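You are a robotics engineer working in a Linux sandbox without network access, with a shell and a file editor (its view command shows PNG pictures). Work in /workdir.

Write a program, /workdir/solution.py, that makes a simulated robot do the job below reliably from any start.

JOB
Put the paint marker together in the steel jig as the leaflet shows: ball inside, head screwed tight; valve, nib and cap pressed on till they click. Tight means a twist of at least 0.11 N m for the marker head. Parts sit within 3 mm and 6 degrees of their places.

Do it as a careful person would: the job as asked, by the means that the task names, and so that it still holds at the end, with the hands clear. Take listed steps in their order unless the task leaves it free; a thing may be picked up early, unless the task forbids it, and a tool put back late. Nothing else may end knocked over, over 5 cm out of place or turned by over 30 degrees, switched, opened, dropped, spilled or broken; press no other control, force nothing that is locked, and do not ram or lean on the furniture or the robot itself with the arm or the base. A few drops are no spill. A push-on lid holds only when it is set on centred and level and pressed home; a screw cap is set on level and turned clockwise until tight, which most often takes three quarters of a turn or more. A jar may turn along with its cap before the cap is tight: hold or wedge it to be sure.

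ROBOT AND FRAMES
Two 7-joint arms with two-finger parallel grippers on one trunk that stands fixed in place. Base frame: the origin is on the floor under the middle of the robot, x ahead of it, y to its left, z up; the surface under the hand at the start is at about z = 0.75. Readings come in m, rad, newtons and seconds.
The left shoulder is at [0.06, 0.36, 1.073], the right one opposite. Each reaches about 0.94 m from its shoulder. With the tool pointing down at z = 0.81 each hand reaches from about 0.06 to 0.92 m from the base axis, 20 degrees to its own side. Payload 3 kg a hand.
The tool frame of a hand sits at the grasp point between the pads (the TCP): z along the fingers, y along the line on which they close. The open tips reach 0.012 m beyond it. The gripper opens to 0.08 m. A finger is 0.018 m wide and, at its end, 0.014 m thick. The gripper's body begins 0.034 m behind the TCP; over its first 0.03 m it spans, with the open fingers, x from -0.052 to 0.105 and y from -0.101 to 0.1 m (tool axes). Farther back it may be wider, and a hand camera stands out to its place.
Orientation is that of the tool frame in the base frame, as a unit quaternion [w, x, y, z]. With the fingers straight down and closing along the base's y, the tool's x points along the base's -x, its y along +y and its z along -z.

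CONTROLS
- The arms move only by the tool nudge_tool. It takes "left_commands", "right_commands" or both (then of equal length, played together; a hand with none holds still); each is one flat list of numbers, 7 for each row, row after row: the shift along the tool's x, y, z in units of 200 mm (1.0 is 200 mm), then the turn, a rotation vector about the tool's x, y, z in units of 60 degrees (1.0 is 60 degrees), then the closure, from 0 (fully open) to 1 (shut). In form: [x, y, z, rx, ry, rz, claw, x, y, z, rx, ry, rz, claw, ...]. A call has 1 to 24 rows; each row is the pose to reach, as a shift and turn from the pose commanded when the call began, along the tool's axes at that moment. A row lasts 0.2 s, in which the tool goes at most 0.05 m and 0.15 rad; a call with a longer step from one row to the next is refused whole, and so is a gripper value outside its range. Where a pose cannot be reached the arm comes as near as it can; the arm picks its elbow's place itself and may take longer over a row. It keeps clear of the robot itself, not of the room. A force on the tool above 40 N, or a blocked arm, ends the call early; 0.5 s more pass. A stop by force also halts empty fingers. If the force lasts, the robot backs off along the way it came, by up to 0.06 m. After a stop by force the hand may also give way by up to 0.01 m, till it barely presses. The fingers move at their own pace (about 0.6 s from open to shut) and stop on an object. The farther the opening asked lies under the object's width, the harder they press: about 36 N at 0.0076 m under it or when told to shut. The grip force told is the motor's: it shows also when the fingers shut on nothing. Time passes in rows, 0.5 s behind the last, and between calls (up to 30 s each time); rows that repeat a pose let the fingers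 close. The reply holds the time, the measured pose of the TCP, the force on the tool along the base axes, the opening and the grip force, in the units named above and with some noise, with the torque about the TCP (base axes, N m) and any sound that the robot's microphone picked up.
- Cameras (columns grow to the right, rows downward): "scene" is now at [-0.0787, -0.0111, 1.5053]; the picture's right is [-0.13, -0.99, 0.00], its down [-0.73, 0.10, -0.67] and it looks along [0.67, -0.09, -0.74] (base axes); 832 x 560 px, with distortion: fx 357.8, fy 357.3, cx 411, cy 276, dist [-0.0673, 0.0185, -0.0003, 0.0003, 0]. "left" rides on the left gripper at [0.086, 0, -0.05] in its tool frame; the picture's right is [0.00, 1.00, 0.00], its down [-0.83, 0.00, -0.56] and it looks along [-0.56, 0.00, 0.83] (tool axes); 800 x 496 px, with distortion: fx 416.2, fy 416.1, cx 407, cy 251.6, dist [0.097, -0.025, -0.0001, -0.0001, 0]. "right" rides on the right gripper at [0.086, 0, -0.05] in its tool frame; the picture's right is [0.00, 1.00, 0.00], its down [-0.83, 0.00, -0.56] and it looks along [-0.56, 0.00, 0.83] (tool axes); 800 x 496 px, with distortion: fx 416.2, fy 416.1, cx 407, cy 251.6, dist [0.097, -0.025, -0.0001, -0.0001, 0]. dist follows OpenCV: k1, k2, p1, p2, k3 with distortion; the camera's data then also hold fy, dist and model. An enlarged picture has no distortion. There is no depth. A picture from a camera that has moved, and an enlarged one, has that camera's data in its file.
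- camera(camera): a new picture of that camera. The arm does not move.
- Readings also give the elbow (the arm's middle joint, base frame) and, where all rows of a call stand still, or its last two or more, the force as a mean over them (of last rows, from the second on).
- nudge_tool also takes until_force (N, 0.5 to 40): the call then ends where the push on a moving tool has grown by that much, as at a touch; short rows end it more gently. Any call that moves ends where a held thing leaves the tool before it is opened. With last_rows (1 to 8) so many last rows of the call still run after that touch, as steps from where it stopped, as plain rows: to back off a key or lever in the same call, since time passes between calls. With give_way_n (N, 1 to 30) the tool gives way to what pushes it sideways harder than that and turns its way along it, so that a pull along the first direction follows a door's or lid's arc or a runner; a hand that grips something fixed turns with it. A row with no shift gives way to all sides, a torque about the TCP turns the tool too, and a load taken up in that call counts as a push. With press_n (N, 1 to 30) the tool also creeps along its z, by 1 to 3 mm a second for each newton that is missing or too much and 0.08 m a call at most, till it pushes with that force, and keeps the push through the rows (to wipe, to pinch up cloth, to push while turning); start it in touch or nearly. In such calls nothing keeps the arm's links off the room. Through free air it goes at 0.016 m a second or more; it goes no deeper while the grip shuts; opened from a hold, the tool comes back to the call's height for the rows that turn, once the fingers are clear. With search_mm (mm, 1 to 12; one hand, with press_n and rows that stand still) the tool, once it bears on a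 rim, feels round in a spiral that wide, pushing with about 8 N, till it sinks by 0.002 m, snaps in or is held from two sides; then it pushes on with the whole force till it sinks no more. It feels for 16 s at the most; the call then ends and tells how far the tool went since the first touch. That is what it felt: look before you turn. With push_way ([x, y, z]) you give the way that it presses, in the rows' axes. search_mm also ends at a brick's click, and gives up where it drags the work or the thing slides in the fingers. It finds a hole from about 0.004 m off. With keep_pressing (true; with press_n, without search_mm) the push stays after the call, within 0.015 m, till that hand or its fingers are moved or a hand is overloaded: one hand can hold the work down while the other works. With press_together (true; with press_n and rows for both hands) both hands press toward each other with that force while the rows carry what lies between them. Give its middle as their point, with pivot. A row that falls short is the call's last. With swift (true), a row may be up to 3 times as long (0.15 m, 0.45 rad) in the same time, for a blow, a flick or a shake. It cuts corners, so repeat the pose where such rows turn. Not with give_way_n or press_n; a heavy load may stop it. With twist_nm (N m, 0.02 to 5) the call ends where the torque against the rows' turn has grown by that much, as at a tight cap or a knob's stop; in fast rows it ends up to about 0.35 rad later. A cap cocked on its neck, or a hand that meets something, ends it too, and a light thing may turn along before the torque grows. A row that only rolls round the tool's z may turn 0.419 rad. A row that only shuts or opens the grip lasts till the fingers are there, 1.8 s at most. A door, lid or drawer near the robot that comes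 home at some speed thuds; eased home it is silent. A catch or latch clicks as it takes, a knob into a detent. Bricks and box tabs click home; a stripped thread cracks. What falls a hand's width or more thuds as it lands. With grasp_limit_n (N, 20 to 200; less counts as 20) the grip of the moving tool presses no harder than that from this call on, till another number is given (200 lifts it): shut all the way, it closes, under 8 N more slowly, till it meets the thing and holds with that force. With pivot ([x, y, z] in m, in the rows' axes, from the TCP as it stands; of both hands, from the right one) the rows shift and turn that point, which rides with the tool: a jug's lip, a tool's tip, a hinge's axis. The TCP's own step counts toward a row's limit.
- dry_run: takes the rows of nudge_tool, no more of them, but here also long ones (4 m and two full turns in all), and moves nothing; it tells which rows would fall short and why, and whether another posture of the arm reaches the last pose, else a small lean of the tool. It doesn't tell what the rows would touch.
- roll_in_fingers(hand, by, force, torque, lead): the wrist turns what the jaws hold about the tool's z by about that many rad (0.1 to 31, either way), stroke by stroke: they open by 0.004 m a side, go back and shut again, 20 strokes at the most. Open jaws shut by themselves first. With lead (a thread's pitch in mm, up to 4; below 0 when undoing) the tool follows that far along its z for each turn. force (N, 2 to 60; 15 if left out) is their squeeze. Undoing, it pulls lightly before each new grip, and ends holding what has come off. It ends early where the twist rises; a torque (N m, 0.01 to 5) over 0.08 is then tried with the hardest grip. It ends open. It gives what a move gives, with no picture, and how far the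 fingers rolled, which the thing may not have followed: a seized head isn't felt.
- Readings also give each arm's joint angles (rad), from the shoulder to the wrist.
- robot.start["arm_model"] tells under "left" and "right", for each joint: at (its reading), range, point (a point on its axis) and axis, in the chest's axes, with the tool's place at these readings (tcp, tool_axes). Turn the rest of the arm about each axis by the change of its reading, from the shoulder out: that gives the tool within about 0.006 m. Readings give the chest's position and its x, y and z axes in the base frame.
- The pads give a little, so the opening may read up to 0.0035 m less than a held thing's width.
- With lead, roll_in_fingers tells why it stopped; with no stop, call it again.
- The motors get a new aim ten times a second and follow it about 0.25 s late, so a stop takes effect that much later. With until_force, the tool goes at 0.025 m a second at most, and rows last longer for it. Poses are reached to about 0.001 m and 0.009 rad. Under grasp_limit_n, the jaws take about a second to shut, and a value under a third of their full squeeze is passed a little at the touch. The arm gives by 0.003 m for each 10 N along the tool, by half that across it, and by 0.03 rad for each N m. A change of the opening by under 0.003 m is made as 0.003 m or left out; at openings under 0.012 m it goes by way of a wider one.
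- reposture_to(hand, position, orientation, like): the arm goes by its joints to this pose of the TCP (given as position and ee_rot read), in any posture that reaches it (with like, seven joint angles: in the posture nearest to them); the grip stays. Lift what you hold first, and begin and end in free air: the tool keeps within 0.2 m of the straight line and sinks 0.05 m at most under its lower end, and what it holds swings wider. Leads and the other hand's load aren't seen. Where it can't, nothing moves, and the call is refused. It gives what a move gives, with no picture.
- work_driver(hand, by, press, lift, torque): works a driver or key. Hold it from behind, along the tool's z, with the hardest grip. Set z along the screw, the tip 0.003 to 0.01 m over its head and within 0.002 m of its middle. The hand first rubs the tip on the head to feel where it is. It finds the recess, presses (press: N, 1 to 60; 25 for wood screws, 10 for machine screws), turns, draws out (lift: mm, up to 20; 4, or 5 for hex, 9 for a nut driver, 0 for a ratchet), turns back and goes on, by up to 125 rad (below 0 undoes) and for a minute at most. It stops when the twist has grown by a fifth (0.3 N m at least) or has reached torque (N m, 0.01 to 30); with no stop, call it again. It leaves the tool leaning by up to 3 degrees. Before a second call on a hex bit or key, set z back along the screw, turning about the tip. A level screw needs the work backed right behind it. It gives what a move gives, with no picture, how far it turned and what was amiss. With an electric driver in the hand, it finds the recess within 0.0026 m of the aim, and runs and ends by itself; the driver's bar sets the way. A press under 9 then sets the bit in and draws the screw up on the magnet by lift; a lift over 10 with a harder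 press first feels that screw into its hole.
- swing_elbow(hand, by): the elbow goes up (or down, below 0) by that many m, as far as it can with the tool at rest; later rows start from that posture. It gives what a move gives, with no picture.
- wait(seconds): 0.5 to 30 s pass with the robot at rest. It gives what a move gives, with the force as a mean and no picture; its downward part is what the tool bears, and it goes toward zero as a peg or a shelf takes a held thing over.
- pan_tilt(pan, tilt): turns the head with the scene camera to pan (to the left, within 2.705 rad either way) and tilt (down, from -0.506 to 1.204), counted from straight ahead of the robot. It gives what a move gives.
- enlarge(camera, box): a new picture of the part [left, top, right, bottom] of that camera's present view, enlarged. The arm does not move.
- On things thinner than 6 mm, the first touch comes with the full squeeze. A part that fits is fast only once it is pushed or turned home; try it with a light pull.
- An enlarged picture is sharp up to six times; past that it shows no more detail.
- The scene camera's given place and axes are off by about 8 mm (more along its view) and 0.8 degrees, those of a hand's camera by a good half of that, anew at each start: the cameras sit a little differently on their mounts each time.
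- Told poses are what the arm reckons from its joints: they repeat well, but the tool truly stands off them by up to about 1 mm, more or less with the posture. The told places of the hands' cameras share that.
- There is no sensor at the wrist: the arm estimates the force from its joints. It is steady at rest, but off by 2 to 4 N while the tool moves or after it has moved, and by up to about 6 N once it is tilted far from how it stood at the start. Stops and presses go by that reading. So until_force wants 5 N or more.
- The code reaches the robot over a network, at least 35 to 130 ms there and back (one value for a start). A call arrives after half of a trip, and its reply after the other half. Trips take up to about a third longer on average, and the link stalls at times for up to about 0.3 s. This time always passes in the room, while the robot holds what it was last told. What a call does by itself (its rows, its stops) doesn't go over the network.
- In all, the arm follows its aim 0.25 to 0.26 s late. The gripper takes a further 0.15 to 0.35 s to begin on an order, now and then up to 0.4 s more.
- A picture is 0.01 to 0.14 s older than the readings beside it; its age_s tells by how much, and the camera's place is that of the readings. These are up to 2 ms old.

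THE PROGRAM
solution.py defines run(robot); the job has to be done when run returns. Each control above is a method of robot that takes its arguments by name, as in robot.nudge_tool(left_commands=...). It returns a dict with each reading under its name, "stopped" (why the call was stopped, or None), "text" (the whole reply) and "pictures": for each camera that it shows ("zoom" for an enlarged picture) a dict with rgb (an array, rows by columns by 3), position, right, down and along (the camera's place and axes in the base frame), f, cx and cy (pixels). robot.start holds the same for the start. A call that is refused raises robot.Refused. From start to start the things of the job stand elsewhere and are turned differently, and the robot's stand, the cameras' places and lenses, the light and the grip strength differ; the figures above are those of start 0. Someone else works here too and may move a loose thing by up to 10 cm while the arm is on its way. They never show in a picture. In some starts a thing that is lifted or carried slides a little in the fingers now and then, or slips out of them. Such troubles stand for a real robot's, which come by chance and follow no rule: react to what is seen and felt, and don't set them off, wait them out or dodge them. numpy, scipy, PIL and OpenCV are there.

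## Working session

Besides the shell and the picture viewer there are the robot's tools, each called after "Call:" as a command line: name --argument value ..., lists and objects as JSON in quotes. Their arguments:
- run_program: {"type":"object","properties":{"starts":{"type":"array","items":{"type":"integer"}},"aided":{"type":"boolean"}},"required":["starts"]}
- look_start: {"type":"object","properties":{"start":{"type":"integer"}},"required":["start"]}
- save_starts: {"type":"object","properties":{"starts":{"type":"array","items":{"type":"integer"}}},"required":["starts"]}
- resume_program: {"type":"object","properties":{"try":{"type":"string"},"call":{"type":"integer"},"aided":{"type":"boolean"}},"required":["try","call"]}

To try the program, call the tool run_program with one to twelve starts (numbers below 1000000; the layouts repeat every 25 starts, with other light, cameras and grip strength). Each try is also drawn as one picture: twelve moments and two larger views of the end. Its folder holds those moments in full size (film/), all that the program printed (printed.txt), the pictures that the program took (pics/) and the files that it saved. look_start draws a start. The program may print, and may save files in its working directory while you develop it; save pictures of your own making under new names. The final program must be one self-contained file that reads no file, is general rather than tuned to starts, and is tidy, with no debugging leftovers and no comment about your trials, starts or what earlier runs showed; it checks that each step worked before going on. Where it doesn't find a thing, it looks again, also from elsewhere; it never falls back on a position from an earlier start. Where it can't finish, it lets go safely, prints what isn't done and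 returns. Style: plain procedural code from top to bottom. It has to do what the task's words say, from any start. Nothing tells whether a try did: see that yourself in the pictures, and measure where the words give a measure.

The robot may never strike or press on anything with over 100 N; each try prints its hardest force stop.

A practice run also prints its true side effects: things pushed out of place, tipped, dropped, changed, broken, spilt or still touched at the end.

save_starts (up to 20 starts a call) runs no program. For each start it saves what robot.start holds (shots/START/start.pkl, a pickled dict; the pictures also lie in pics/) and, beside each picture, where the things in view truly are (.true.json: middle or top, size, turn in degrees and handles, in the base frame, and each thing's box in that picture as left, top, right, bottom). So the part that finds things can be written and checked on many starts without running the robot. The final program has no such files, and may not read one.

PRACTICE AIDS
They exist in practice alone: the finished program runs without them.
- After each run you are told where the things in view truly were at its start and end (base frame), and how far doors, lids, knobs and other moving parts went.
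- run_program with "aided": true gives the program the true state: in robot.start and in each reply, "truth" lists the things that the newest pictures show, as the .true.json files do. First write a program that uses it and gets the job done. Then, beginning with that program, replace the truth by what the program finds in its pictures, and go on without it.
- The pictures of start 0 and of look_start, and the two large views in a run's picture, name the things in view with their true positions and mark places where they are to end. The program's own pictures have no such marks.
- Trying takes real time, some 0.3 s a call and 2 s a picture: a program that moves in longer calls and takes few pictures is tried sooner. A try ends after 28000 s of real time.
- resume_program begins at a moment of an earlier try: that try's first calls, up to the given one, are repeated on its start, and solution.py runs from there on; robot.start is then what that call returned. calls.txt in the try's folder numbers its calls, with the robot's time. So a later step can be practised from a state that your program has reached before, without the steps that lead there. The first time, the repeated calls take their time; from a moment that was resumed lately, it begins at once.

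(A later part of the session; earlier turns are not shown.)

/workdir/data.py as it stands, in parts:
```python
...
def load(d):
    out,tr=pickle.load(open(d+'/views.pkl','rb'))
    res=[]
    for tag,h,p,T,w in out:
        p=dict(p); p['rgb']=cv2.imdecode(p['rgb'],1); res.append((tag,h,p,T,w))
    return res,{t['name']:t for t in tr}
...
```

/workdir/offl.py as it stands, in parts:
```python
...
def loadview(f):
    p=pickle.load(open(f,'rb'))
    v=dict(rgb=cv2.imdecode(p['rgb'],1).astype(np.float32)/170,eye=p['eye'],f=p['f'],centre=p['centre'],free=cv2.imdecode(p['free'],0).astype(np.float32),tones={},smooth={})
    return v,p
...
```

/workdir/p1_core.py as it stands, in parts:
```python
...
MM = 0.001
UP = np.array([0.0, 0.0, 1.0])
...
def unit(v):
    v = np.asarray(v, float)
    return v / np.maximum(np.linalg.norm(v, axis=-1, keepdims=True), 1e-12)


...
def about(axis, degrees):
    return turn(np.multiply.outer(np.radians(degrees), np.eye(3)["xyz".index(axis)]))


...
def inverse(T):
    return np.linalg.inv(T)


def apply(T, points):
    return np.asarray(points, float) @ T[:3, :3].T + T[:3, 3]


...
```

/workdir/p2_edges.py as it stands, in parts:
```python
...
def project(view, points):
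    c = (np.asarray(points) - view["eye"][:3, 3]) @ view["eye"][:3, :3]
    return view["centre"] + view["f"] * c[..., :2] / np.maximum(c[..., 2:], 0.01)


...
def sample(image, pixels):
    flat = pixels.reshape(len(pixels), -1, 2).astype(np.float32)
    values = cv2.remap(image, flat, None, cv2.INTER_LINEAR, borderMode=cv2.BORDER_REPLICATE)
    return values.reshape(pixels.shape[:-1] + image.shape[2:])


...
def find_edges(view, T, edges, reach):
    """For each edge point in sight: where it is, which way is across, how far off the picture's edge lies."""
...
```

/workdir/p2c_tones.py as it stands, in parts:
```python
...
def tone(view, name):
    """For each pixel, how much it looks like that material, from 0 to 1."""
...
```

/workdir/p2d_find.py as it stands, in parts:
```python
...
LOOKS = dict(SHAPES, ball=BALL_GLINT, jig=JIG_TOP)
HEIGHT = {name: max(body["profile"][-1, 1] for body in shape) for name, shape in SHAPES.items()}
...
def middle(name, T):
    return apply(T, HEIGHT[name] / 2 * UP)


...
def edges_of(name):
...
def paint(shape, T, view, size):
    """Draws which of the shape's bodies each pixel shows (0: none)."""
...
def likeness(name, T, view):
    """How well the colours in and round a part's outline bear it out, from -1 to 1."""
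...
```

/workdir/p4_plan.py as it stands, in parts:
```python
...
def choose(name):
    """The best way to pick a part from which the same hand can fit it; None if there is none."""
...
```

```bash
cd /workdir && cat > t24.py <<'E'
exec(open('offl.py').read())
import collections
R=pickle.load(open('tmp/flip025.pkl','rb'))
def feats(name,T,v):
    e=edges_of(name)(T,v,0.5*MM); pts,ac,off,w,seen=find_edges(v,T,e,0.5*MM)
    good=w*np.exp(-0.5*(off/(0.35*0.5*MM+0.1*MM))**2)
    canvas=paint(LOOKS[name],T,v,v['free'].shape); maps=np.array([tone(v,b['tone']) for b in LOOKS[name]])
    ins=(canvas>0)&(v['free']>0.5); px=(np.linalg.norm(middle(name,T)-v['eye'][:3,3])/v['f']/MM)**2
    area=(2*np.choose(canvas[ins]-1,maps[:,ins])-1).sum()
    eye=apply(inverse(T),v['eye'][:3,3]); dark=0
    if name=='cap':
        c=about('z',np.arange(0,360,15.))[:,:,0]; z=0 if eye[2]<0 else HEIGHT[name]
        L=np.log(v['rgb'].mean(2)+0.016)
        disc=np.concatenate([r*MM*c+z*UP for r in (3,6,9)]); side=np.concatenate([14.3*MM*c[c@unit(eye*[1,1,0])>0.3]+h*MM*UP for h in (10,20,30)])
        if len(side) and abs(unit(eye-z*UP)[2])>0.15 and not 0<eye[2]<HEIGHT[name]: dark=(np.median(sample(L,project(v,apply(T,side))))-np.median(sample(L,project(v,apply(T,disc)))))*(1 if z==0 else -1)
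    return good.sum(),len(good),area,ins.sum(),dark,likeness(name,T,v)
G=collections.defaultdict(list)
for r in R:
    v,p=loadview(r['f']); r['ft']=[feats(r['name'],T,v) for T,s in r['fits']]
    G[r['f'].split('/')[1],r['name'],tuple(np.round(np.array(r['t']['centre'][:2])/0.02))].append(r)
for k,g in G.items():
    ref=g[0]['fits'][0][0][:3,2]
    sg=[np.sign(r['fits'][0][0][:3,2]@ref) for r in g]
    vote=np.sign(sum(s*(r['fits'][0][1]-r['fits'][1][1])/r['far'] for s,r in zip(sg,g)))
    for s,r in zip(sg,g):
        a,b=(0,1) if s*vote>0 else (1,0)
        if r['name']=='barrel': a=int(np.argmin([np.linalg.norm(middle('barrel',T)-r['t']['centre']) for T,_ in r['fits']])); b=1-a
        A,B=r['ft'][a],r['ft'][b]; m=r['fits'][a][1]-r['fits'][b][1]
        if m<0.1 or r['name']=='barrel': print(r['f'][14:-4],'far %.2f sup %.2f %+.2f like %+.2f area %+.2f dark %.2f good %d/%d %d/%d'%(r['far'],r['fits'][a][1],m,A[5]-B[5],(A[2]-B[2])/A[3],A[4],A[0],A[1],B[0],B[1]))
print(collections.Counter(r['name'] for r in R))
print(sorted(round(float(abs(r['ft'][0][4])),2)*(1 if (apply(inverse(r['fits'][0][0]),loadview(r['f'])[0]['eye'][:3,3])[2]<0) else -1) for r in R if r['name']=='cap'))
E
python3 t24.py
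```

```text
30/v007_cap far 0.58 sup 0.57 +0.00 like +0.00 area +0.00 dark 0.53 good 193/289 151/237
38/v008_cap far 0.54 sup 0.67 +0.03 like +0.00 area -0.00 dark 0.00 good 210/273 145/218
38/v048_barrel far 0.58 sup 0.64 +0.35 like +0.12 area +0.12 dark 0.00 good 249/349 142/476
38/v069_barrel far 0.20 sup 0.53 +0.05 like +0.12 area +0.07 dark 0.00 good 267/448 137/272
39/v008_cap far 0.55 sup 0.62 +0.01 like -0.00 area -0.00 dark 0.00 good 202/272 143/219
41/v006_barrel far 0.59 sup 0.71 +0.23 like +0.19 area +0.14 dark 0.00 good 265/344 224/442
41/v024_barrel far 0.19 sup 0.65 +0.13 like +0.12 area +0.09 dark 0.00 good 338/472 164/306
41/v008_cap far 0.65 sup 0.66 +0.05 like -0.03 area -0.01 dark 1.06 good 210/288 159/242
41/v100_cap far 0.14 sup 0.62 +0.03 like +0.00 area +0.00 dark 1.55 good 177/256 166/256
41/v108_cap far 0.15 sup 0.63 +0.07 like -0.00 area +0.00 dark 1.56 good 179/256 160/256
44/v006_barrel far 0.68 sup 0.57 +0.26 like +0.12 area +0.09 dark 0.00 good 222/350 164/497
44/v024_barrel far 0.14 sup 0.43 -0.34 like +0.01 area +0.03 dark 0.00 good 228/427 174/212
44/v026_barrel far 0.13 sup 0.82 +0.38 like +0.04 area +0.05 dark 0.00 good 186/212 203/427
44/v028_barrel far 0.14 sup 0.53 -0.23 like +0.00 area +0.02 dark 0.00 good 263/426 172/211
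44/v062_barrel far 0.14 sup 0.81 +0.38 like +0.04 area +0.05 dark 0.00 good 184/212 201/426
44/v152_barrel far 0.15 sup 0.50 -0.28 like -0.01 area -0.00 dark 0.00 good 262/448 182/222
44/v008_cap far 0.59 sup 0.63 +0.02 like +0.01 area +0.00 dark 0.68 good 201/288 161/242
45/v108_cap far 0.57 sup 0.69 +0.09 like +0.00 area +0.00 dark 0.82 good 222/290 153/240
46/v006_barrel far 0.73 sup 0.79 +0.43 like +0.13 area +0.11 dark 0.00 good 263/326 193/500
46/v024_barrel far 0.72 sup 0.76 +0.39 like +0.13 area +0.11 dark 0.00 good 262/326 191/499
46/v032_barrel far 0.17 sup 0.85 +0.23 like +0.11 area +0.08 dark 0.00 good 250/284 175/274
46/v034_barrel far 0.56 sup 0.73 +0.31 like +0.17 area +0.11 dark 0.00 good 287/356 205/444
46/v042_barrel far 0.19 sup 0.75 +0.10 like +0.09 area +0.07 dark 0.00 good 385/473 190/286
48/v008_cap far 0.55 sup 0.68 +0.07 like -0.00 area -0.00 dark 0.00 good 214/282 143/225
49/v039_nib far 0.75 sup 0.34 +0.00 like +0.00 area -0.00 dark 0.00 good 75/212 75/212
49/v045_nib far 0.66 sup 0.00 +0.00 like +0.00 area +nan dark 0.00 good 0/0 0/0
49/v055_nib far 0.53 sup 0.00 +0.00 like +0.00 area +nan dark 0.00 good 0/0 0/0
Counter({'nib': 43, 'cap': 30, 'barrel': 15})
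[-1.02, -0.62, -0.6, -0.57, -0.44, -0.41, -0.36, -0.34, -0.21, -0.07, 0.0, 0.0, -0.0, -0.0, -0.0, 0.0, -0.0, -0.0, 0.45, 0.53, 0.68, 0.7, 0.82, 0.86, 0.93, 1.06, 1.06, 1.15, 1.55, 1.56]/workdir/t24.py:29: RuntimeWarning: invalid value encountered in divide
  if m<0.1 or r['name']=='barrel': print(r['f'][14:-4],'far %.2f sup %.2f %+.2f like %+.2f area %+.2f dark %.2f good %d/%d %d/%d'%(r['far'],r['fits'][a][1],m,A[5]-B[5],(A[2]-B[2])/A[3],A[4],A[0],A[1],B[0],B[1]))
```

```bash
cd /workdir && wc -l p*.py dev_*.py && cat mk.sh && cat p1_core.py p2a_shapes.py
```

```text
  127 p1_core.py
   98 p2_edges.py
   92 p2a_shapes.py
   15 p2b_models.py
   33 p2c_tones.py
  127 p2d_find.py
  190 p3_robot.py
  353 p4_plan.py
  136 p5_fit.py
  169 p5_search.py
  445 p6_job.py
   53 dev_common.py
   27 dev_motion.py
    2 dev_run.py
 1867 total
#!/bin/bash
cd /workdir
cat p1_core.py p2a_shapes.py p2b_models.py p2c_tones.py p2_edges.py p2d_find.py p3_robot.py p4_plan.py p5_search.py p5_fit.py p6_job.py "$@" > solution.py
python3 -m py_compile solution.py
import itertools

import cv2
import numpy as np
from scipy.spatial.transform import Rotation

MM = 0.001
UP = np.array([0.0, 0.0, 1.0])
DOWN = np.diag([-1.0, 1.0, -1.0])
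HANDS = ("left", "right")
SIDE = {"left": 1.0, "right": -1.0}

state = {}


# ---------------------------------------------------------------- geometry

def unit(v):
    v = np.asarray(v, float)
    return v / np.maximum(np.linalg.norm(v, axis=-1, keepdims=True), 1e-12)


def turn(vector):
    return Rotation.from_rotvec(vector).as_matrix()


def about(axis, degrees):
    return turn(np.multiply.outer(np.radians(degrees), np.eye(3)["xyz".index(axis)]))


def turn_vector(R):
    return Rotation.from_matrix(R).as_rotvec()


def pose(R, p):
    R, p = np.asarray(R, float), np.asarray(p, float)
    T = np.zeros(np.broadcast_shapes(R.shape[:-2], p.shape[:-1]) + (4, 4))
    T[..., :3, :3], T[..., :3, 3], T[..., 3, 3] = R, p, 1.0
    return T


def shift(v):
    return pose(np.eye(3), v)


def turned_about(point, R):
    return pose(R, point - R @ point)


def inverse(T):
    return np.linalg.inv(T)


def apply(T, points):
    return np.asarray(points, float) @ T[:3, :3].T + T[:3, 3]


def swing(a, b):
    """The shortest turn that takes direction a to direction b."""
    axis = np.cross(a, b)
    if np.linalg.norm(axis) < 1e-9:
        axis = np.cross(a, [0.6, 0.8, 0.1])
    return turn(unit(axis) * np.arccos(np.clip(unit(a) @ unit(b), -1, 1)))


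def angle(a, b):
    return np.degrees(np.arccos(np.clip(np.sum(unit(a) * unit(b), axis=-1), -1, 1)))


# -------------------------------------------------------------- kinematics

def load_arms(start):
    chest = pose(np.array(start["chest axes"]).T, start["chest position"])
    state["arm"] = {}
    for hand in HANDS:
        m = start["arm_model"][hand]
        state["arm"][hand] = {
            "at": np.array(m["at"]), "range": np.array(m["range"]),
            "point": apply(chest, m["point"]), "axis": unit(np.array(m["axis"]) @ chest[:3, :3].T),
            "tool": chest @ pose(turn(turn_vector(np.array(m["tool_axes"]).T)), m["tcp"])}


def forward(hand, q):
    """Tool poses, joint points and joint axes for rows of joint angles."""
    arm = state["arm"][hand]
    R, t = np.tile(np.eye(3), (len(q), 1, 1)), np.zeros((len(q), 3))
    points, axes = np.zeros((2, len(q), 7, 3))
    for j in range(7):
        points[:, j], axes[:, j] = R @ arm["point"][j] + t, R @ arm["axis"][j]
        R = R @ turn(np.outer(q[:, j] - arm["at"][j], arm["axis"][j]))
        t = points[:, j] - R @ arm["point"][j]
    return pose(R, t) @ arm["tool"], points, axes


def solve(hand, goals, seed=None, steps=40):
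    """Joint angles for tool poses, elbow up; with the strain of each posture (inf: out of reach)."""
    arm = state["arm"][hand]
    low, high = arm["range"][:, 0] + 0.12, arm["range"][:, 1] - 0.12
    low[3] = 0.58
    if seed is None:
        out = goals[:, :3, 3] - 0.15 * goals[:, :3, 2] - arm["point"][0]
        q = np.tile([0.0, 0.3, 0.0, 1.9, 0.0, 0.9, 0.0], (len(goals), 1))
        q[:, 0] = np.arctan2(out[:, 1], out[:, 0]) * np.sign(arm["axis"][0, 2])
        T, _, axes = forward(hand, q)
        x = np.array([swing(g[:3, 2], t[:3, 2]) @ g[:3, 0] for g, t in zip(goals, T)])
        roll = np.arctan2(np.sum(np.cross(T[:, :3, 0], x) * axes[:, 6], 1), np.sum(T[:, :3, 0] * x, 1))
        middle = arm["range"][6].mean()
        q[:, 6] = (roll - middle + np.pi) % (2 * np.pi) - np.pi + middle
    else:
        q = np.array(np.broadcast_to(seed, (len(goals), 7)))
    for step in range(steps + 1):
        T, points, axes = forward(hand, q)
        miss = np.hstack([goals[:, :3, 3] - T[:, :3, 3],
                          0.3 * turn_vector(goals[:, :3, :3] @ T[:, :3, :3].transpose(0, 2, 1))])
        J = np.concatenate([np.cross(axes, T[:, None, :3, 3] - points), 0.3 * axes], 2).transpose(0, 2, 1)
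        JJ = J @ J.transpose(0, 2, 1)
        if step == steps:
            break
        rest = -0.15 * q * [0, 0, 1, 0, 0.3, 0, 0] * (seed is None and step < steps - 10)
        push = np.linalg.solve(JJ + 3e-4 * np.eye(6), miss[..., None] - J @ rest[..., None])
        dq = (J.transpose(0, 2, 1) @ push)[..., 0] + rest
        q = np.clip(q + dq / np.maximum(1, np.abs(dq).max(1, keepdims=True) / 0.4), low, high)
    room = np.minimum(q - low, high - q)
    agility = np.sqrt(np.maximum(np.linalg.eigvalsh(JJ)[:, 0], 0))
    strain = (np.maximum(0, 1 - room / 0.45) ** 2).sum(1) + 2 * np.maximum(0, 1 - agility / 0.08) ** 2
    strain += 0.15 * (q[:, 2] ** 2 + q[:, 4] ** 2)
    return q, np.where(np.linalg.norm(miss, axis=1) < 1.0 * MM, strain, np.inf)


# ------------------------------------------------------------------ shapes

def solid(profile, tone, half=(0, 0), creased=True, lift=0.0):
    """A body swept from a profile of (radius, height) in mm, from the bottom round the outside to the top.

    With half, the sweep goes round a rectangle of those half sides, which gives a box with chamfered corners.
    """
    half = np.array(half) * MM
    if half.any():
        base, push, normal = [], [], []
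        corners = half * np.array([[1, 1], [-1, 1], [-1, -1], [1, -1], [1, 1]])
        for k in range(4):
            run = np.linspace(corners[k], corners[k + 1], 14)[1:-1]
            base += [corners[k]] * 4 + list(run)
            push += [90 * k] * 2 + [90 * k + 90] * (2 + len(run))
            normal += [90 * k, 90 * k + 45, 90 * k + 45] + [90 * k + 90] * (1 + len(run))
    else:
        base, push, normal = np.zeros((60, 2)), np.arange(60) * 6, np.arange(60) * 6
    push, normal = (about("z", np.array(degrees, float))[:, :, 0] for degrees in (push, normal))
    profile = (np.array(profile, float) + [0, lift]) * MM
    rings = np.pad(base, ((0, 0), (0, 1))) + profile[:, :1, None] * push + profile[:, 1:, None] * UP
    slope = unit(np.diff(profile, axis=0))
    tall = np.flatnonzero(np.diff(profile[:, 1]) > 1.6 * MM)
    slabs = [(profile[k:k + 2, 0].max(), max(profile[k, 1] - 1.6 * MM, profile[0, 1]),
              min(profile[k + 1, 1] + 1.6 * MM, profile[-1, 1])) for k in tall]
    return {"profile": profile, "tone": tone, "half": half, "creased": creased, "rings": rings, "normal": normal,
            "faces": slope[:, 1:, None] * normal - slope[:, :1, None] * UP, "slabs": slabs}


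def sphere(radius, tone, lift=0.0):
    a = np.radians(np.linspace(-90, 90, 11))
    return solid(radius * np.c_[np.cos(a), np.sin(a)], tone, creased=False, lift=lift)


def off_axis(body, points):
    d = np.abs(points[..., :2]) - body["half"]
    return np.linalg.norm(np.maximum(d, 0), axis=-1) + np.minimum(d.max(-1), 0)


def distance(shape, points):
    """How far points lie outside a shape (below 0: inside)."""
    least = np.full(points.shape[:-1], np.inf)
    for body in shape:
        out = off_axis(body, points)
        for radius, low, high in body["slabs"]:
            a, b = out - radius, np.maximum(low - points[..., 2], points[..., 2] - high)
            least = np.minimum(least, np.hypot(np.maximum(a, 0), np.maximum(b, 0)) + np.minimum(np.maximum(a, b), 0))
    return least


def hidden(shape, points, eye):
    """Which points the shape covers, seen from the eye."""
    way = points[:, None] + np.geomspace(0.7 * MM, 0.08, 26)[:, None] * unit(eye - points)[:, None]
    covered = np.zeros(len(points), bool)
    for body in shape:
        r, z = body["profile"].T
        within = (way[..., 2] > z[0] + 0.1 * MM) & (way[..., 2] < z[-1] - 0.1 * MM)
        out = np.maximum(np.abs(way[..., :2]) - body["half"], 0).sum(-1) if body["half"].any() else off_axis(body, way)
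        covered |= (within & (out < np.interp(way[..., 2], z, r) - 0.15 * MM)).any(1)
    return covered


def outline(shape, eye, with_creases):
    """The shape's edges as seen from the eye: points, directions, outward normals and the tone inside."""
    columns = []
    for body in shape:
        rings, faces, normal = body["rings"], body["faces"], body["normal"]
        facing = np.sum(faces * (eye - rings[:-1]), 2)
        front = facing > 0
        around = np.cross(UP, normal)
        for k in range(len(rings)):
            below, above = max(k - 1, 0), min(k, len(faces) - 1)
            rim = front[below] != front[above]
            crease = front[below] & front[above] & body["creased"] & (with_creases or below == above)
            keep = (rim | crease) & (body["profile"][k, 0] > 0.1 * MM)
            columns.append((rings[k, keep], around[keep], (faces[below] + faces[above])[keep],
                            np.where(rim[keep], body["tone"], "")))
        for k, j in zip(*np.nonzero(front != np.roll(front, -1, 1))):
            i = (j + 1) % len(normal)
            share = facing[k, j] / (facing[k, j] - facing[k, i])
            points, along = segments([rings[k:k + 2, j] * (1 - share) + rings[k:k + 2, i] * share], 1.0 * MM)[:2]
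            columns.append((points, along, np.tile(faces[k, j], (len(points), 1)), np.full(len(points), body["tone"])))
    points, along, outward, tones = (np.concatenate(column) for column in zip(*columns))
    keep = ~hidden(shape, points, eye) & (np.linalg.norm(np.cross(along, unit(eye - points)), axis=1) > 0.2)
    return points[keep], along[keep], outward[keep], tones[keep]


def rectangle(x, y, z):
    corners = np.array([[x, y, z], [-x, y, z], [-x, -y, z], [x, -y, z]])
    return [[corners[k - 1], corners[k]] for k in range(4)]
```

```bash
cd /workdir && cat p2b_models.py p2c_tones.py p2_edges.py
```

```text
# Each part has its origin in the middle of its underside and z up, as it stands in the finished marker.
SHAPES = {
    "jig": [solid([(0, 0), (0.01, 0), (0.01, 36), (0, 36)], "pale", half=(50, 40))],
    "barrel": [solid([(0, 0), (0.01, 0), (3, 3), (3, 82), (0.01, 85), (0, 85)], "print", half=(20, 11), creased=False),
               solid([(11, 85), (11, 98.4), (10.4, 99), (9.2, 99)], "pale")],
    "ball": [sphere(6.5, "", lift=6.5)],
    "valve": [solid([(0, 0), (7, 0), (8.5, 1.5), (8.5, 12), (11.25, 12), (11.25, 14), (6, 14)], "blue"),
              solid([(6, 14), (6, 25), (5, 26), (0, 26)], "pale")],
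    "ring": [solid([(6.5, 0), (10.5, 0), (10.5, 8.5), (6.5, 8.1)], "yellow")],
    "head": [solid([(13.3, 0), (15.7, 0), (15.7, 30), (11.4, 30), (11.4, 44.9), (7.8, 45)], "dark")],
    "nib": [solid([(0, 0), (6.4, 0), (7.5, 1), (7.5, 32), (4.5, 35), (0, 35)], "pale")],
    "cap": [solid([(11.8, 0), (14.35, 0), (14.35, 39.2), (14.35, 41.4), (12.9, 42.9), (0, 42.9)], "pink")],
}


# ----------------------------------------------------------------- colours

def soft(value, width):
    return np.clip(0.5 + value / (2 * width), 0, 1).astype(np.float32)


def tone(view, name):
    """For each pixel, how much it looks like that material, from 0 to 1."""
    tones = view["tones"]
    if not tones:
        red, green, blue = cv2.split(np.log(cv2.GaussianBlur(view["rgb"], (0, 0), 1.0) + 0.016))
        a, b = red - green, green - blue
        light = (red + green + blue) / 3 - np.log(0.45)
        tint = np.abs(a) + np.abs(b)
        tones["pink"] = soft(a - b - 0.9, 0.3)
        tones["blue"] = soft(-a - b - 0.35, 0.15)
        tones["yellow"] = soft(b - 0.5 * a - 0.5, 0.12)
        tones["pale"] = soft(0.24 - tint, 0.1) * soft(light + 0.35, 0.15)
        tones["dark"] = soft(0.3 - tint, 0.12) * soft(-0.25 - light, 0.15)
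        tones["print"] = np.minimum(tones["pale"] + soft(a - b - 0.3, 0.2) * soft(0.05 - b, 0.05), 1)
        tones["board"] = soft(b - a - 0.05, 0.04) * soft(a + b - 0.3, 0.08)
    return tones[name]


def make_view(rgb, eye, f, centre, free):
    """A picture made ready for measuring, with the wood brought to a set brightness."""
    logs = np.log(rgb[::4, ::4][free[::4, ::4] > 0.5] + 0.016)
    wood = (logs[:, 0] - logs[:, 2] > 0.35) & (logs[:, 1] - logs[:, 2] > 0.12) & (logs[:, 1] - logs[:, 2] < 0.5)
    level = np.exp(np.median(logs[wood].mean(1))) if wood.sum() > 0.05 * len(wood) else 0.45
    return {"rgb": (rgb * np.clip(0.45 / level, 0.5, 2.0)).astype(np.float32), "eye": eye, "f": f,
            "centre": np.array(centre, float), "free": free, "tones": {}, "smooth": {}}


# ------------------------------------------------------------ edge fitting

def project(view, points):
    c = (np.asarray(points) - view["eye"][:3, 3]) @ view["eye"][:3, :3]
    return view["centre"] + view["f"] * c[..., :2] / np.maximum(c[..., 2:], 0.01)


def ray(view, pixel):
    xy = (np.asarray(pixel, float) - view["centre"]) / view["f"]
    return unit(np.concatenate([xy, np.ones(xy.shape[:-1] + (1,))], -1) @ view["eye"][:3, :3].T)


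def sample(image, pixels):
    flat = pixels.reshape(len(pixels), -1, 2).astype(np.float32)
    values = cv2.remap(image, flat, None, cv2.INTER_LINEAR, borderMode=cv2.BORDER_REPLICATE)
    return values.reshape(pixels.shape[:-1] + image.shape[2:])


def in_sight(view, pixels):
    height, width = view["rgb"].shape[:2]
    inside = np.all((pixels > 3) & (pixels < [width - 4, height - 4]), -1)
    return inside & (sample(view["free"], pixels) > 0.9)


def contrast(view, blur):
    """The picture as brightness and two colour differences, smoothed by about that many pixels."""
    blur = round(1.5 ** round(np.log(max(blur, 0.7)) / np.log(1.5)), 1)
    if blur not in view["smooth"]:
        mix = np.array([[0.3, 0.5, 0.2], [1.2, -1.2, 0.0], [0.6, 0.6, -1.2]], np.float32)
        view["smooth"][blur] = cv2.GaussianBlur(cv2.transform(view["rgb"] ** 0.6, mix), (0, 0), blur)
    return view["smooth"][blur]


def segments(lines, spacing):
    """Points and directions along straight edges."""
    points, along = [], []
    for a, b in np.asarray(lines, float):
        n = max(2, int(np.linalg.norm(b - a) / spacing))
        points.append(a + np.outer((np.arange(n) + 0.5) / n, b - a))
        along.append(np.tile(unit(b - a), (n, 1)))
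    points = np.vstack(points)
    return points, np.vstack(along), np.zeros_like(points), np.full(len(points), "", "U8")


def find_edges(view, T, edges, reach):
    """For each edge point in sight: where it is, which way is across, how far off the picture's edge lies."""
    points, along, outward, tones = edges
    points = apply(T, points)
    along = along @ T[:3, :3].T
    sight = points - view["eye"][:3, 3]
    across = unit(np.cross(along, sight))
    across *= np.where(np.sum(across * (outward @ T[:3, :3].T), 1) < 0, -1, 1)[:, None]
    pixel = np.linalg.norm(sight, axis=1).mean() / view["f"]
    step = max(reach / 10, 0.7 * pixel)
    offsets = step * np.arange(-14, 15)
    lines = points[:, None] + offsets[:, None] * across[:, None]
    pixels = project(view, lines[:, :, None] + 2 * step * np.arange(-1, 2)[:, None] * along[:, None, None])
    colours = sample(contrast(view, 0.6 * step / pixel), pixels).mean(2)
    strength = np.linalg.norm(colours[:, 4:-2] - colours[:, 2:-4], axis=2)
    for name in set(tones) - {""}:
        own = tones == name
        total = np.cumsum(sample(tone(view, name), pixels[own]).mean(2), 1)
        fall = (total[:, 2:-4] - np.pad(total, ((0, 0), (1, 0)))[:, :-7] - total[:, 6:] + total[:, 3:-3]) / 3
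        strength[own] *= 0.35 + np.clip(fall, -0.25, 1)
    offsets = offsets[3:-3]
    peak = (strength[:, 1:-1] >= strength[:, :-2]) & (strength[:, 1:-1] > strength[:, 2:])
    liking = peak * np.sqrt(strength[:, 1:-1]) * np.exp(-0.5 * (offsets[1:-1] / max(reach, 4 * step)) ** 2)
    best, rows = 1 + liking.argmax(1), np.arange(len(points))
    a, b, c = strength[rows, best - 1], strength[rows, best], strength[rows, best + 1]
    off = offsets[best] + step * np.clip(0.5 * (a - c) / np.minimum(a - 2 * b + c, -1e-9), -0.5, 0.5)
    weight = np.clip((b - 0.012) / 0.04, 0, 1) * (liking.max(1) > 0)
    seen = in_sight(view, pixels[:, [11, 14, 17], 1]).all(1)
    return points[seen], across[seen], off[seen], weight[seen], seen


def fit_edges(edges_of, T, views, reaches, slack=(0.02, 0.02, 0.02, 0.5, 0.5, 0.5)):
    """Moves a pose till its edges lie on the pictures'; slack says how far it may stray (m, rad).

    Returns the pose and the share of the edges in sight that the pictures bear out.
    """
    first, T, support = T, T.copy(), 0.0
    hold = np.diag(1 / np.square(slack))
    for reach in reaches:
        found = [find_edges(view, T, edges_of(T, view, reach), reach)[:4] for view in views]
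        points, across, off, weight = (np.concatenate(column) for column in zip(*found))
        if len(off) < 12:
            return T, 0.0
        J = np.hstack([across, np.cross(points - T[:3, 3], across)])
        strayed = np.r_[T[:3, 3] - first[:3, 3], turn_vector(T[:3, :3] @ first[:3, :3].T)]
        move = np.zeros(6)
        for scale in reach * np.array([1.0, 0.6, 0.35, 0.25, 0.2, 0.2]):
            w = weight / (1 + ((off - J @ move) / scale) ** 2) ** 2 / (4 * scale) ** 2
            move = np.linalg.solve(J.T @ (w[:, None] * J) + hold, J.T @ (w * off) - hold @ strayed)
        T = pose(turn(move[3:]) @ T[:3, :3], T[:3, 3] + move[:3])
        support = np.mean(weight * np.exp(-0.5 * ((off - J @ move) / (0.35 * reach)) ** 2))
    return T, support
```

```bash
cd /workdir && cat p2d_find.py p3_robot.py
```

```text
# ----------------------------------------------------------- finding parts

TABLE_Z = 0.75
BOARD_Z = 0.758
BALL_GLINT = [sphere(4.5, "pale", lift=8.6)]
JIG_TOP = [solid([(0, 35.9), (0.01, 35.9), (0.01, 36), (0, 36)], "pale", half=(49.5, 39.5))]
LOOKS = dict(SHAPES, ball=BALL_GLINT, jig=JIG_TOP)
HEIGHT = {name: max(body["profile"][-1, 1] for body in shape) for name, shape in SHAPES.items()}
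LYING = [(90, 0), (74, 0), (106, 0), (0, 0), (180, 0)]
RESTS = {
    "jig": [(0, 0)], "barrel": [(0, 0), (90, 0), (90, 90)], "ball": [(0, 0)],
    "valve": [(0, 0), (76, 0), (115, 0), (180, 0)], "ring": [(0, 0), (32, 0), (90, 0)],
    "head": LYING, "nib": LYING, "cap": LYING,
}


def surface(shape):
    return np.vstack([body["rings"].reshape(-1, 3) for body in shape])


def middle(name, T):
    return apply(T, HEIGHT[name] / 2 * UP)


def jig_edges(T, view, reach):
    """The jig's top has 2 mm chamfers: two lines each in a close fit, their middle in a rough one."""
    lines = []
    for inset in (0, 2) if reach < 1.2 * MM else (1,):
        x, y, z = 23.5 + inset, 14.5 + inset, 34 + inset
        lines += rectangle(50 - inset, 40 - inset, z) + rectangle(x, y, z)
        lines += [[[a * x, b * 17, z], [a * x, b * 37, z]] for a in (-1, 1) for b in (-1, 1) if inset]
    points, along, outward, tones = segments(np.array(lines) * MM, 2 * MM)
    rim = (np.abs(points[:, :2]) > [48.9 * MM, 38.9 * MM]) & (np.abs(along[:, :2]) < 0.5)
    outward[:, :2] = rim * np.sign(points[:, :2])
    return points, along, outward, np.where(rim.any(1), "pale", "")


def label_edges(eye):
    """The border of the pink label on the side of the barrel that faces the eye."""
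    side = np.sign(eye[1])
    lines = np.array(rectangle(20.7, 11, 14))[:, :, [0, 2, 1]] * [1, side, 1] + [0, 0, 65.35]
    points, along, outward, tones = segments(lines * MM, 1.5 * MM)
    seen = unit(eye - points)[:, 1] * side > 0.2
    return points[seen], along[seen], (points - points.mean(0))[seen], np.full(seen.sum(), "pink")


def edges_of(name):
    def edges(T, view, reach):
        eye = apply(inverse(T), view["eye"][:3, 3])
        found = outline(LOOKS[name], eye, reach < 0.65 * MM)
        if name in ("barrel", "marker"):
            found = [np.concatenate(pair) for pair in zip(found, label_edges(eye))]
        return [column[found[0][:, 2] > 0.04] for column in found] if name == "marker" else found
    return jig_edges if name == "jig" else edges


def on_level(view, pixel, z):
    way = ray(view, pixel)
    return view["eye"][:3, 3] + way * ((z - view["eye"][2, 3]) / np.minimum(way[..., 2], -0.05))[..., None]


def paint(shape, T, view, size):
    """Draws which of the shape's bodies each pixel shows (0: none)."""
    canvas = np.zeros(size, np.uint8)
    pieces = [(number, apply(T, body["rings"][k:k + 2].reshape(-1, 3))) for number, body in enumerate(shape, 1)
              for k in range(len(body["rings"]) - 1) if body["profile"][k + 1, 1] > body["profile"][k, 1]]
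    for number, points in sorted(pieces, key=lambda piece: -np.linalg.norm(piece[1].mean(0) - view["eye"][:3, 3])):
        hull = cv2.convexHull(np.round(16 * project(view, points)).astype(np.int32))
        cv2.fillConvexPoly(canvas, hull, number, cv2.LINE_8, 4)
    return canvas


def guesses(name, view, pixel, play):
    """Resting poses of a part within play (m) of a pixel, best match of its colours first."""
    shape, grain = LOOKS[name], (1.6 if name in ("jig", "barrel") else 0.55) * MM
    span = np.linalg.norm(surface(SHAPES[name]) - HEIGHT[name] / 2 * UP, axis=1).max() + 8 * grain
    far = np.linalg.norm(on_level(view, pixel, BOARD_Z + 0.015) - view["eye"][:3, 3])
    small = {"eye": pose(swing(view["eye"][:3, 2], ray(view, pixel)) @ view["eye"][:3, :3], view["eye"][:3, 3]),
             "f": far / grain}
    inner, outer = int(1.15 * span / grain), int((1.15 * span + play) / grain) + 1
    window = dict(small, centre=np.array([outer, outer], float))
    grid = np.stack(np.meshgrid(*[np.arange(2 * outer + 1)] * 2), -1)
    source = project(view, small["eye"][:3, 3] + ray(window, grid))
    known = in_sight(view, source)
    maps = [np.where(known, sample(cv2.GaussianBlur(tone(view, body["tone"]), (0, 0), 0.4 * view["f"] / small["f"]),
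                                   source), np.float32(0.2)) for body in shape]
    results = []
    for tilt, roll in RESTS[name]:
        round_about = tilt % 180 == 0 and name not in ("jig", "barrel")
        for yaw in [0] if round_about else range(0, 180 if tilt == 0 else 360, 10 if name == "jig" else 15):
            R = about("z", yaw) @ about("y", tilt) @ about("z", roll)
            centre = R @ (HEIGHT[name] / 2 * UP)
            level = BOARD_Z - 3 * MM + centre[2] - (surface(SHAPES[name]) @ R[2]).min()
            T = pose(R, on_level(view, pixel, level) - centre)
            canvas = paint(shape, T, dict(small, centre=np.array([inner, inner], float)), (2 * inner + 1,) * 2)
            band = (cv2.dilate(canvas, cv2.getStructuringElement(cv2.MORPH_ELLIPSE, (11, 11))) > 0) & (canvas == 0)
            score = sum(cv2.matchTemplate(seen, ((canvas == number) / np.sum(canvas > 0)).astype(np.float32),
                                          cv2.TM_CCORR) for number, seen in enumerate(maps, 1))
            score -= cv2.matchTemplate(np.maximum.reduce(maps), (band / band.sum()).astype(np.float32), cv2.TM_CCORR)
            _, best, _, place = cv2.minMaxLoc(score)
            results.append((best, pose(R, on_level(window, np.add(place, inner), level) - centre)))
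    return sorted(results, key=lambda result: -result[0])


def flipped(name, T):
    return T @ pose(about("x", 180.0), HEIGHT[name] * UP)


def refine(name, T, views, first=3 * MM, stray=0.01, turning=0.25):
    """Fits a part's pose to the pictures, from a guess that is good to about first."""
    last = {"ball": 1.0, "jig": 0.7}.get(name, 0.5) * MM
    reaches = list(np.geomspace(max(first, last), last, 5)) + [last]
    return fit_edges(edges_of(name), T, views, reaches, (stray,) * 3 + (1e-4 if name == "ball" else turning,) * 3)


def likeness(name, T, view):
    """How well the colours in and round a part's outline bear it out, from -1 to 1."""
    canvas = paint(LOOKS[name], T, view, view["free"].shape)
    border = (8 if name in ("jig", "barrel") else 2.8) * MM * view["f"] / np.linalg.norm(T[:3, 3] - view["eye"][:3, 3])
    away = cv2.distanceTransform(np.uint8(canvas == 0), cv2.DIST_L2, 3)
    inside, band = (canvas > 0) & (view["free"] > 0.5), (away > 0) & (away < border) & (view["free"] > 0.5)
    if inside.sum() < 50 or band.sum() < 50:
        return 0.0
    maps = np.array([tone(view, body["tone"]) for body in LOOKS[name]])
    return np.choose(canvas[inside] - 1, maps[:, inside]).mean() - maps[:, band].max(0).mean()


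# ------------------------------------------------------------ robot orders

def order(name, **arguments):
    try:
        reply = getattr(state["robot"], name)(**arguments)
    except state["robot"].Refused as refusal:
        return {"stopped": "refused", "text": str(refusal)}
    if "left_position" in reply:
        state["reply"] = reply
    state["clicks"] += any("snap" in line or "click" in line for line in reply["text"].split("\n") if "heard" in line)
    return reply


def other(hand):
    return HANDS[1 - HANDS.index(hand)]


def tool(hand):
    w, x, y, z = state["reply"][hand + "_ee_rot"]
    return pose(Rotation.from_quat([x, y, z, w]).as_matrix(), state["reply"][hand + "_position"])


def joints(hand):
    return np.array(state["reply"][hand + "_joint angles"])


def width(hand):
    return state["reply"][hand + "_grip_width"]


def force(hand):
    return np.array(state["reply"][hand + "_contact_force"])


def between(a, b, step):
    """Poses on the straight way from a to b, b included, no more than step (m) and a row's turn apart."""
    way, swivel = b[:3, 3] - a[:3, 3], turn_vector(b[:3, :3] @ a[:3, :3].T)
    n = int(max(np.linalg.norm(way) / step, np.linalg.norm(swivel) / 0.13)) + 1
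    share = np.arange(1, n + 1)[:, None] / n
    return pose(turn(share * swivel) @ a[:3, :3], a[:3, 3] + share * way)


def nudge(hand, poses, **options):
    steps = inverse(tool(hand)) @ np.array(poses)
    rows = np.c_[steps[:, :3, 3] / 0.2, turn_vector(steps[:, :3, :3]) / np.radians(60),
                 np.full(len(steps), state["closure"][hand])]
    return order("nudge_tool", **{hand + "_commands": rows.ravel().tolist()}, **options)


def follow(hand, path, step=0.04, **options):
    """Takes the tool through the poses of a path; True unless something stopped it."""
    path = list(path)
    while path:
        rows, last = [], tool(hand)
        while path and len(rows) < 20:
            rows.append(between(last, path[0], step)[0])
            last = rows[-1]
            if np.allclose(last, path[0], atol=1e-6):
                path.pop(0)
        if nudge(hand, rows + rows[-1:], **options)["stopped"]:
            return False
        if np.linalg.norm(tool(hand)[:3, 3] - last[:3, 3]) > 0.01 or gap_angle(tool(hand), last) > 4:
            return False
    return True


def gap_angle(a, b):
    return np.degrees(np.linalg.norm(turn_vector(a[:3, :3] @ b[:3, :3].T)))


def move_exactly(hand, goal, step=0.04, **options):
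    arrived = follow(hand, [goal], step, **options)
    for _ in range(2):
        if arrived and np.linalg.norm(tool(hand)[:3, 3] - goal[:3, 3]) > 0.45 * MM:
            arrived = follow(hand, [goal])
    return arrived


def creep(hand, goal):
    """Goes slowly to a pose, or till it touches something; returns how far it is from the pose."""
    if not move_exactly(hand, goal, 2 * MM, until_force=7):
        nudge(hand, [shift(-1.0 * MM * unit(goal[:3, 3] - tool(hand)[:3, 3])) @ tool(hand)] * 2)
    return np.linalg.norm(tool(hand)[:3, 3] - goal[:3, 3])


def set_fingers(hand, opening):
    state["closure"][hand] = float(np.clip(1 - opening / 0.08, 0, 1))
    for _ in range(3):
        before = width(hand)
        nudge(hand, [tool(hand)])
        if abs(width(hand) - opening) < 1.5 * MM or abs(width(hand) - before) < 0.5 * MM:
            return


# ----------------------------------------------------------------- cameras

# Corners of a finger (mm; y from the face of its pad), and the stretches of edge between them.
FINGER = {"T": (6.35, 4.2, 12.25), "A": (8.1, 14.43, 11.43), "B": (8.3, 9.47, 10.82), "C": (8.45, 9.4, -4.72),
          "D": (8.3, 14.4, -4.67), "E": (8.67, 8.03, -4.9), "F": (-3.65, 8.0, -4.94), "G": (8.48, 15.6, -4.83),
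          "H": (9.15, 19.56, -11.76)}
FINGER_EDGES = [("TB", 0, 0.9), ("BC", 0.12, 0.95), ("AD", 0.15, 0.95), ("EF", 0.1, 0.95), ("GH", 0.1, 0.95),
                ("CE", 0.25, 0.8), ("DG", 0.25, 0.8)]
FINGER_BLOCKS = [[(x, y, z) for x in (-9, 9) for y in (-0.5, 15) for z in (-5, 12.5)],
                 [(x, y, z) for x in (-10.5, 10.5) for y, z in ((7, -5), (16, -5), (5, -34), (28, -34), (22, -14))]]
FRAME = np.array([800, 496])


def on_finger(points, side, opening):
    return (np.array(points, float) * MM + [0, opening / 2, 0]) * [1, side, 1]


def on_edge(pair, share):
    return (1 - share) * np.array(FINGER[pair[0]]) + share * np.array(FINGER[pair[1]])


def told_eye(picture):
    axes = np.array([picture["right"], picture["down"], picture["along"]]).T
    return pose(turn(turn_vector(axes)), picture["position"])


def eye_of(hand):
    return tool(hand) @ state["camera"][hand]["mount"]


def enlarge(hand, box):
    """A view of a box of a hand camera's picture, with the fingers masked."""
    camera = state["camera"][hand]
    picture = order("enlarge", camera=hand, box=[int(round(edge)) for edge in box])["pictures"]["zoom"]
    lens = {"eye": camera["mount"], "f": picture["f"], "centre": np.array([picture["cx"], picture["cy"]])}
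    free = np.ones(picture["rgb"].shape[:2], np.float32)
    for side in (-1, 1):
        for block in FINGER_BLOCKS:
            corners = project(lens, on_finger(block, side, width(hand)))
            cv2.fillConvexPoly(free, cv2.convexHull(np.round(corners).astype(np.int32)), 0)
    return make_view(picture["rgb"] * camera["gain"], eye_of(hand), lens["f"], lens["centre"], free)


def look_at(hand, points, border=8 * MM):
    """The closest view of these points from where the hand is; None if their middle is out of sight."""
    camera = state["camera"][hand]
    seen = apply(inverse(eye_of(hand)), points)
    xy = seen[:, :2] / np.maximum(seen[:, 2:], 0.02)
    pixels = camera["centre"] + camera["f"] * xy * (1 + camera["bend"] * np.minimum((xy ** 2).sum(1, keepdims=True), 1))
    centre = (pixels.min(0) + pixels.max(0)) / 2
    if np.any(centre < 0) or np.any(centre > FRAME):
        return None
    size = np.ptp(pixels, axis=0) + 2 * border * camera["f"] / seen[:, 2].mean()
    size = FRAME * np.clip((size / FRAME).max(), 1 / 6, 1)
    corner = np.clip(centre - size / 2, 0, FRAME - size)
    return enlarge(hand, np.r_[corner, corner + size])


def finger_edges(T, view, reach):
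    return segments([on_finger([on_edge(pair, a), on_edge(pair, b)], side, view["opening"])
                     for side in (-1, 1) for pair, a, b in FINGER_EDGES], 0.5 * MM)


def calibrate(hand, picture, start_tool):
    """Finds how the camera truly sits on the hand, and its colour cast, from the fingers in its picture."""
    told = inverse(start_tool) @ told_eye(picture)
    camera = {"mount": told, "gain": np.float32(1 / 255), "f": picture["f"],
              "centre": np.array([picture["cx"], picture["cy"]]), "bend": picture.get("dist", [0])[0]}
    state["camera"][hand] = camera
    views = []
    for opening, sides in ((0.08, [-1]), (0.08, [1]), (0.012, [-1, 1])):
        set_fingers(hand, opening)
        corners = np.vstack([on_finger(list(FINGER.values()), side, width(hand)) for side in sides])
        view = look_at(hand, apply(tool(hand), corners), 9 * MM)
        views.append(dict(view, eye=told, opening=width(hand), free=np.ones_like(view["free"]), sides=sides))
    set_fingers(hand, 0.08)
    borders = [(on_edge("BC", share), (0, 0.9, 0)) for share in np.linspace(0.06, 0.94, 5)]
    borders += [(on_edge("EF", share), (0, 0.7, 0)) for share in (0.12, 0.3)] + [((8.3, 6.5, 10.9), (0, 0, 1.1))]
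    places, lighter = np.array(borders).transpose(1, 0, 2)
    shifts = np.stack(np.meshgrid(*[np.arange(-14, 14.1, 0.7) * MM] * 3), -1).reshape(-1, 1, 3)
    score = -20 * (shifts ** 2).sum((1, 2))
    for view in views:
        grey = cv2.GaussianBlur(view["rgb"].mean(2), (0, 0), view["f"] / 260)
        for side, sign in [(side, sign) for side in view["sides"] for sign in (-1, 1)]:
            pixels = project(view, shifts + on_finger(places + sign * lighter, side, view["opening"]))
            score += sign * np.concatenate([sample(grey, some).mean(1) for some in np.array_split(pixels, 4)])
    T, support = fit_edges(finger_edges, shift(shifts[score.argmax(), 0]), views,
                           np.array([1.0, 0.8, 0.5, 0.4, 0.3, 0.3]) * MM, (0.003,) * 3 + (0.006,) * 3)
    camera["mount"] = inverse(T) @ told
    flank = np.linspace(on_edge("BC", 0.2), on_edge("BC", 0.8), 20) + [0, 2.5, 0]
    white = np.mean([np.median(sample(view["rgb"], project(view, apply(T, on_finger(flank, side, view["opening"])))), 0)
                     for view in views for side in view["sides"]], 0)
    camera["gain"] = (white.mean() / white / 255).astype(np.float32)
    return support
```

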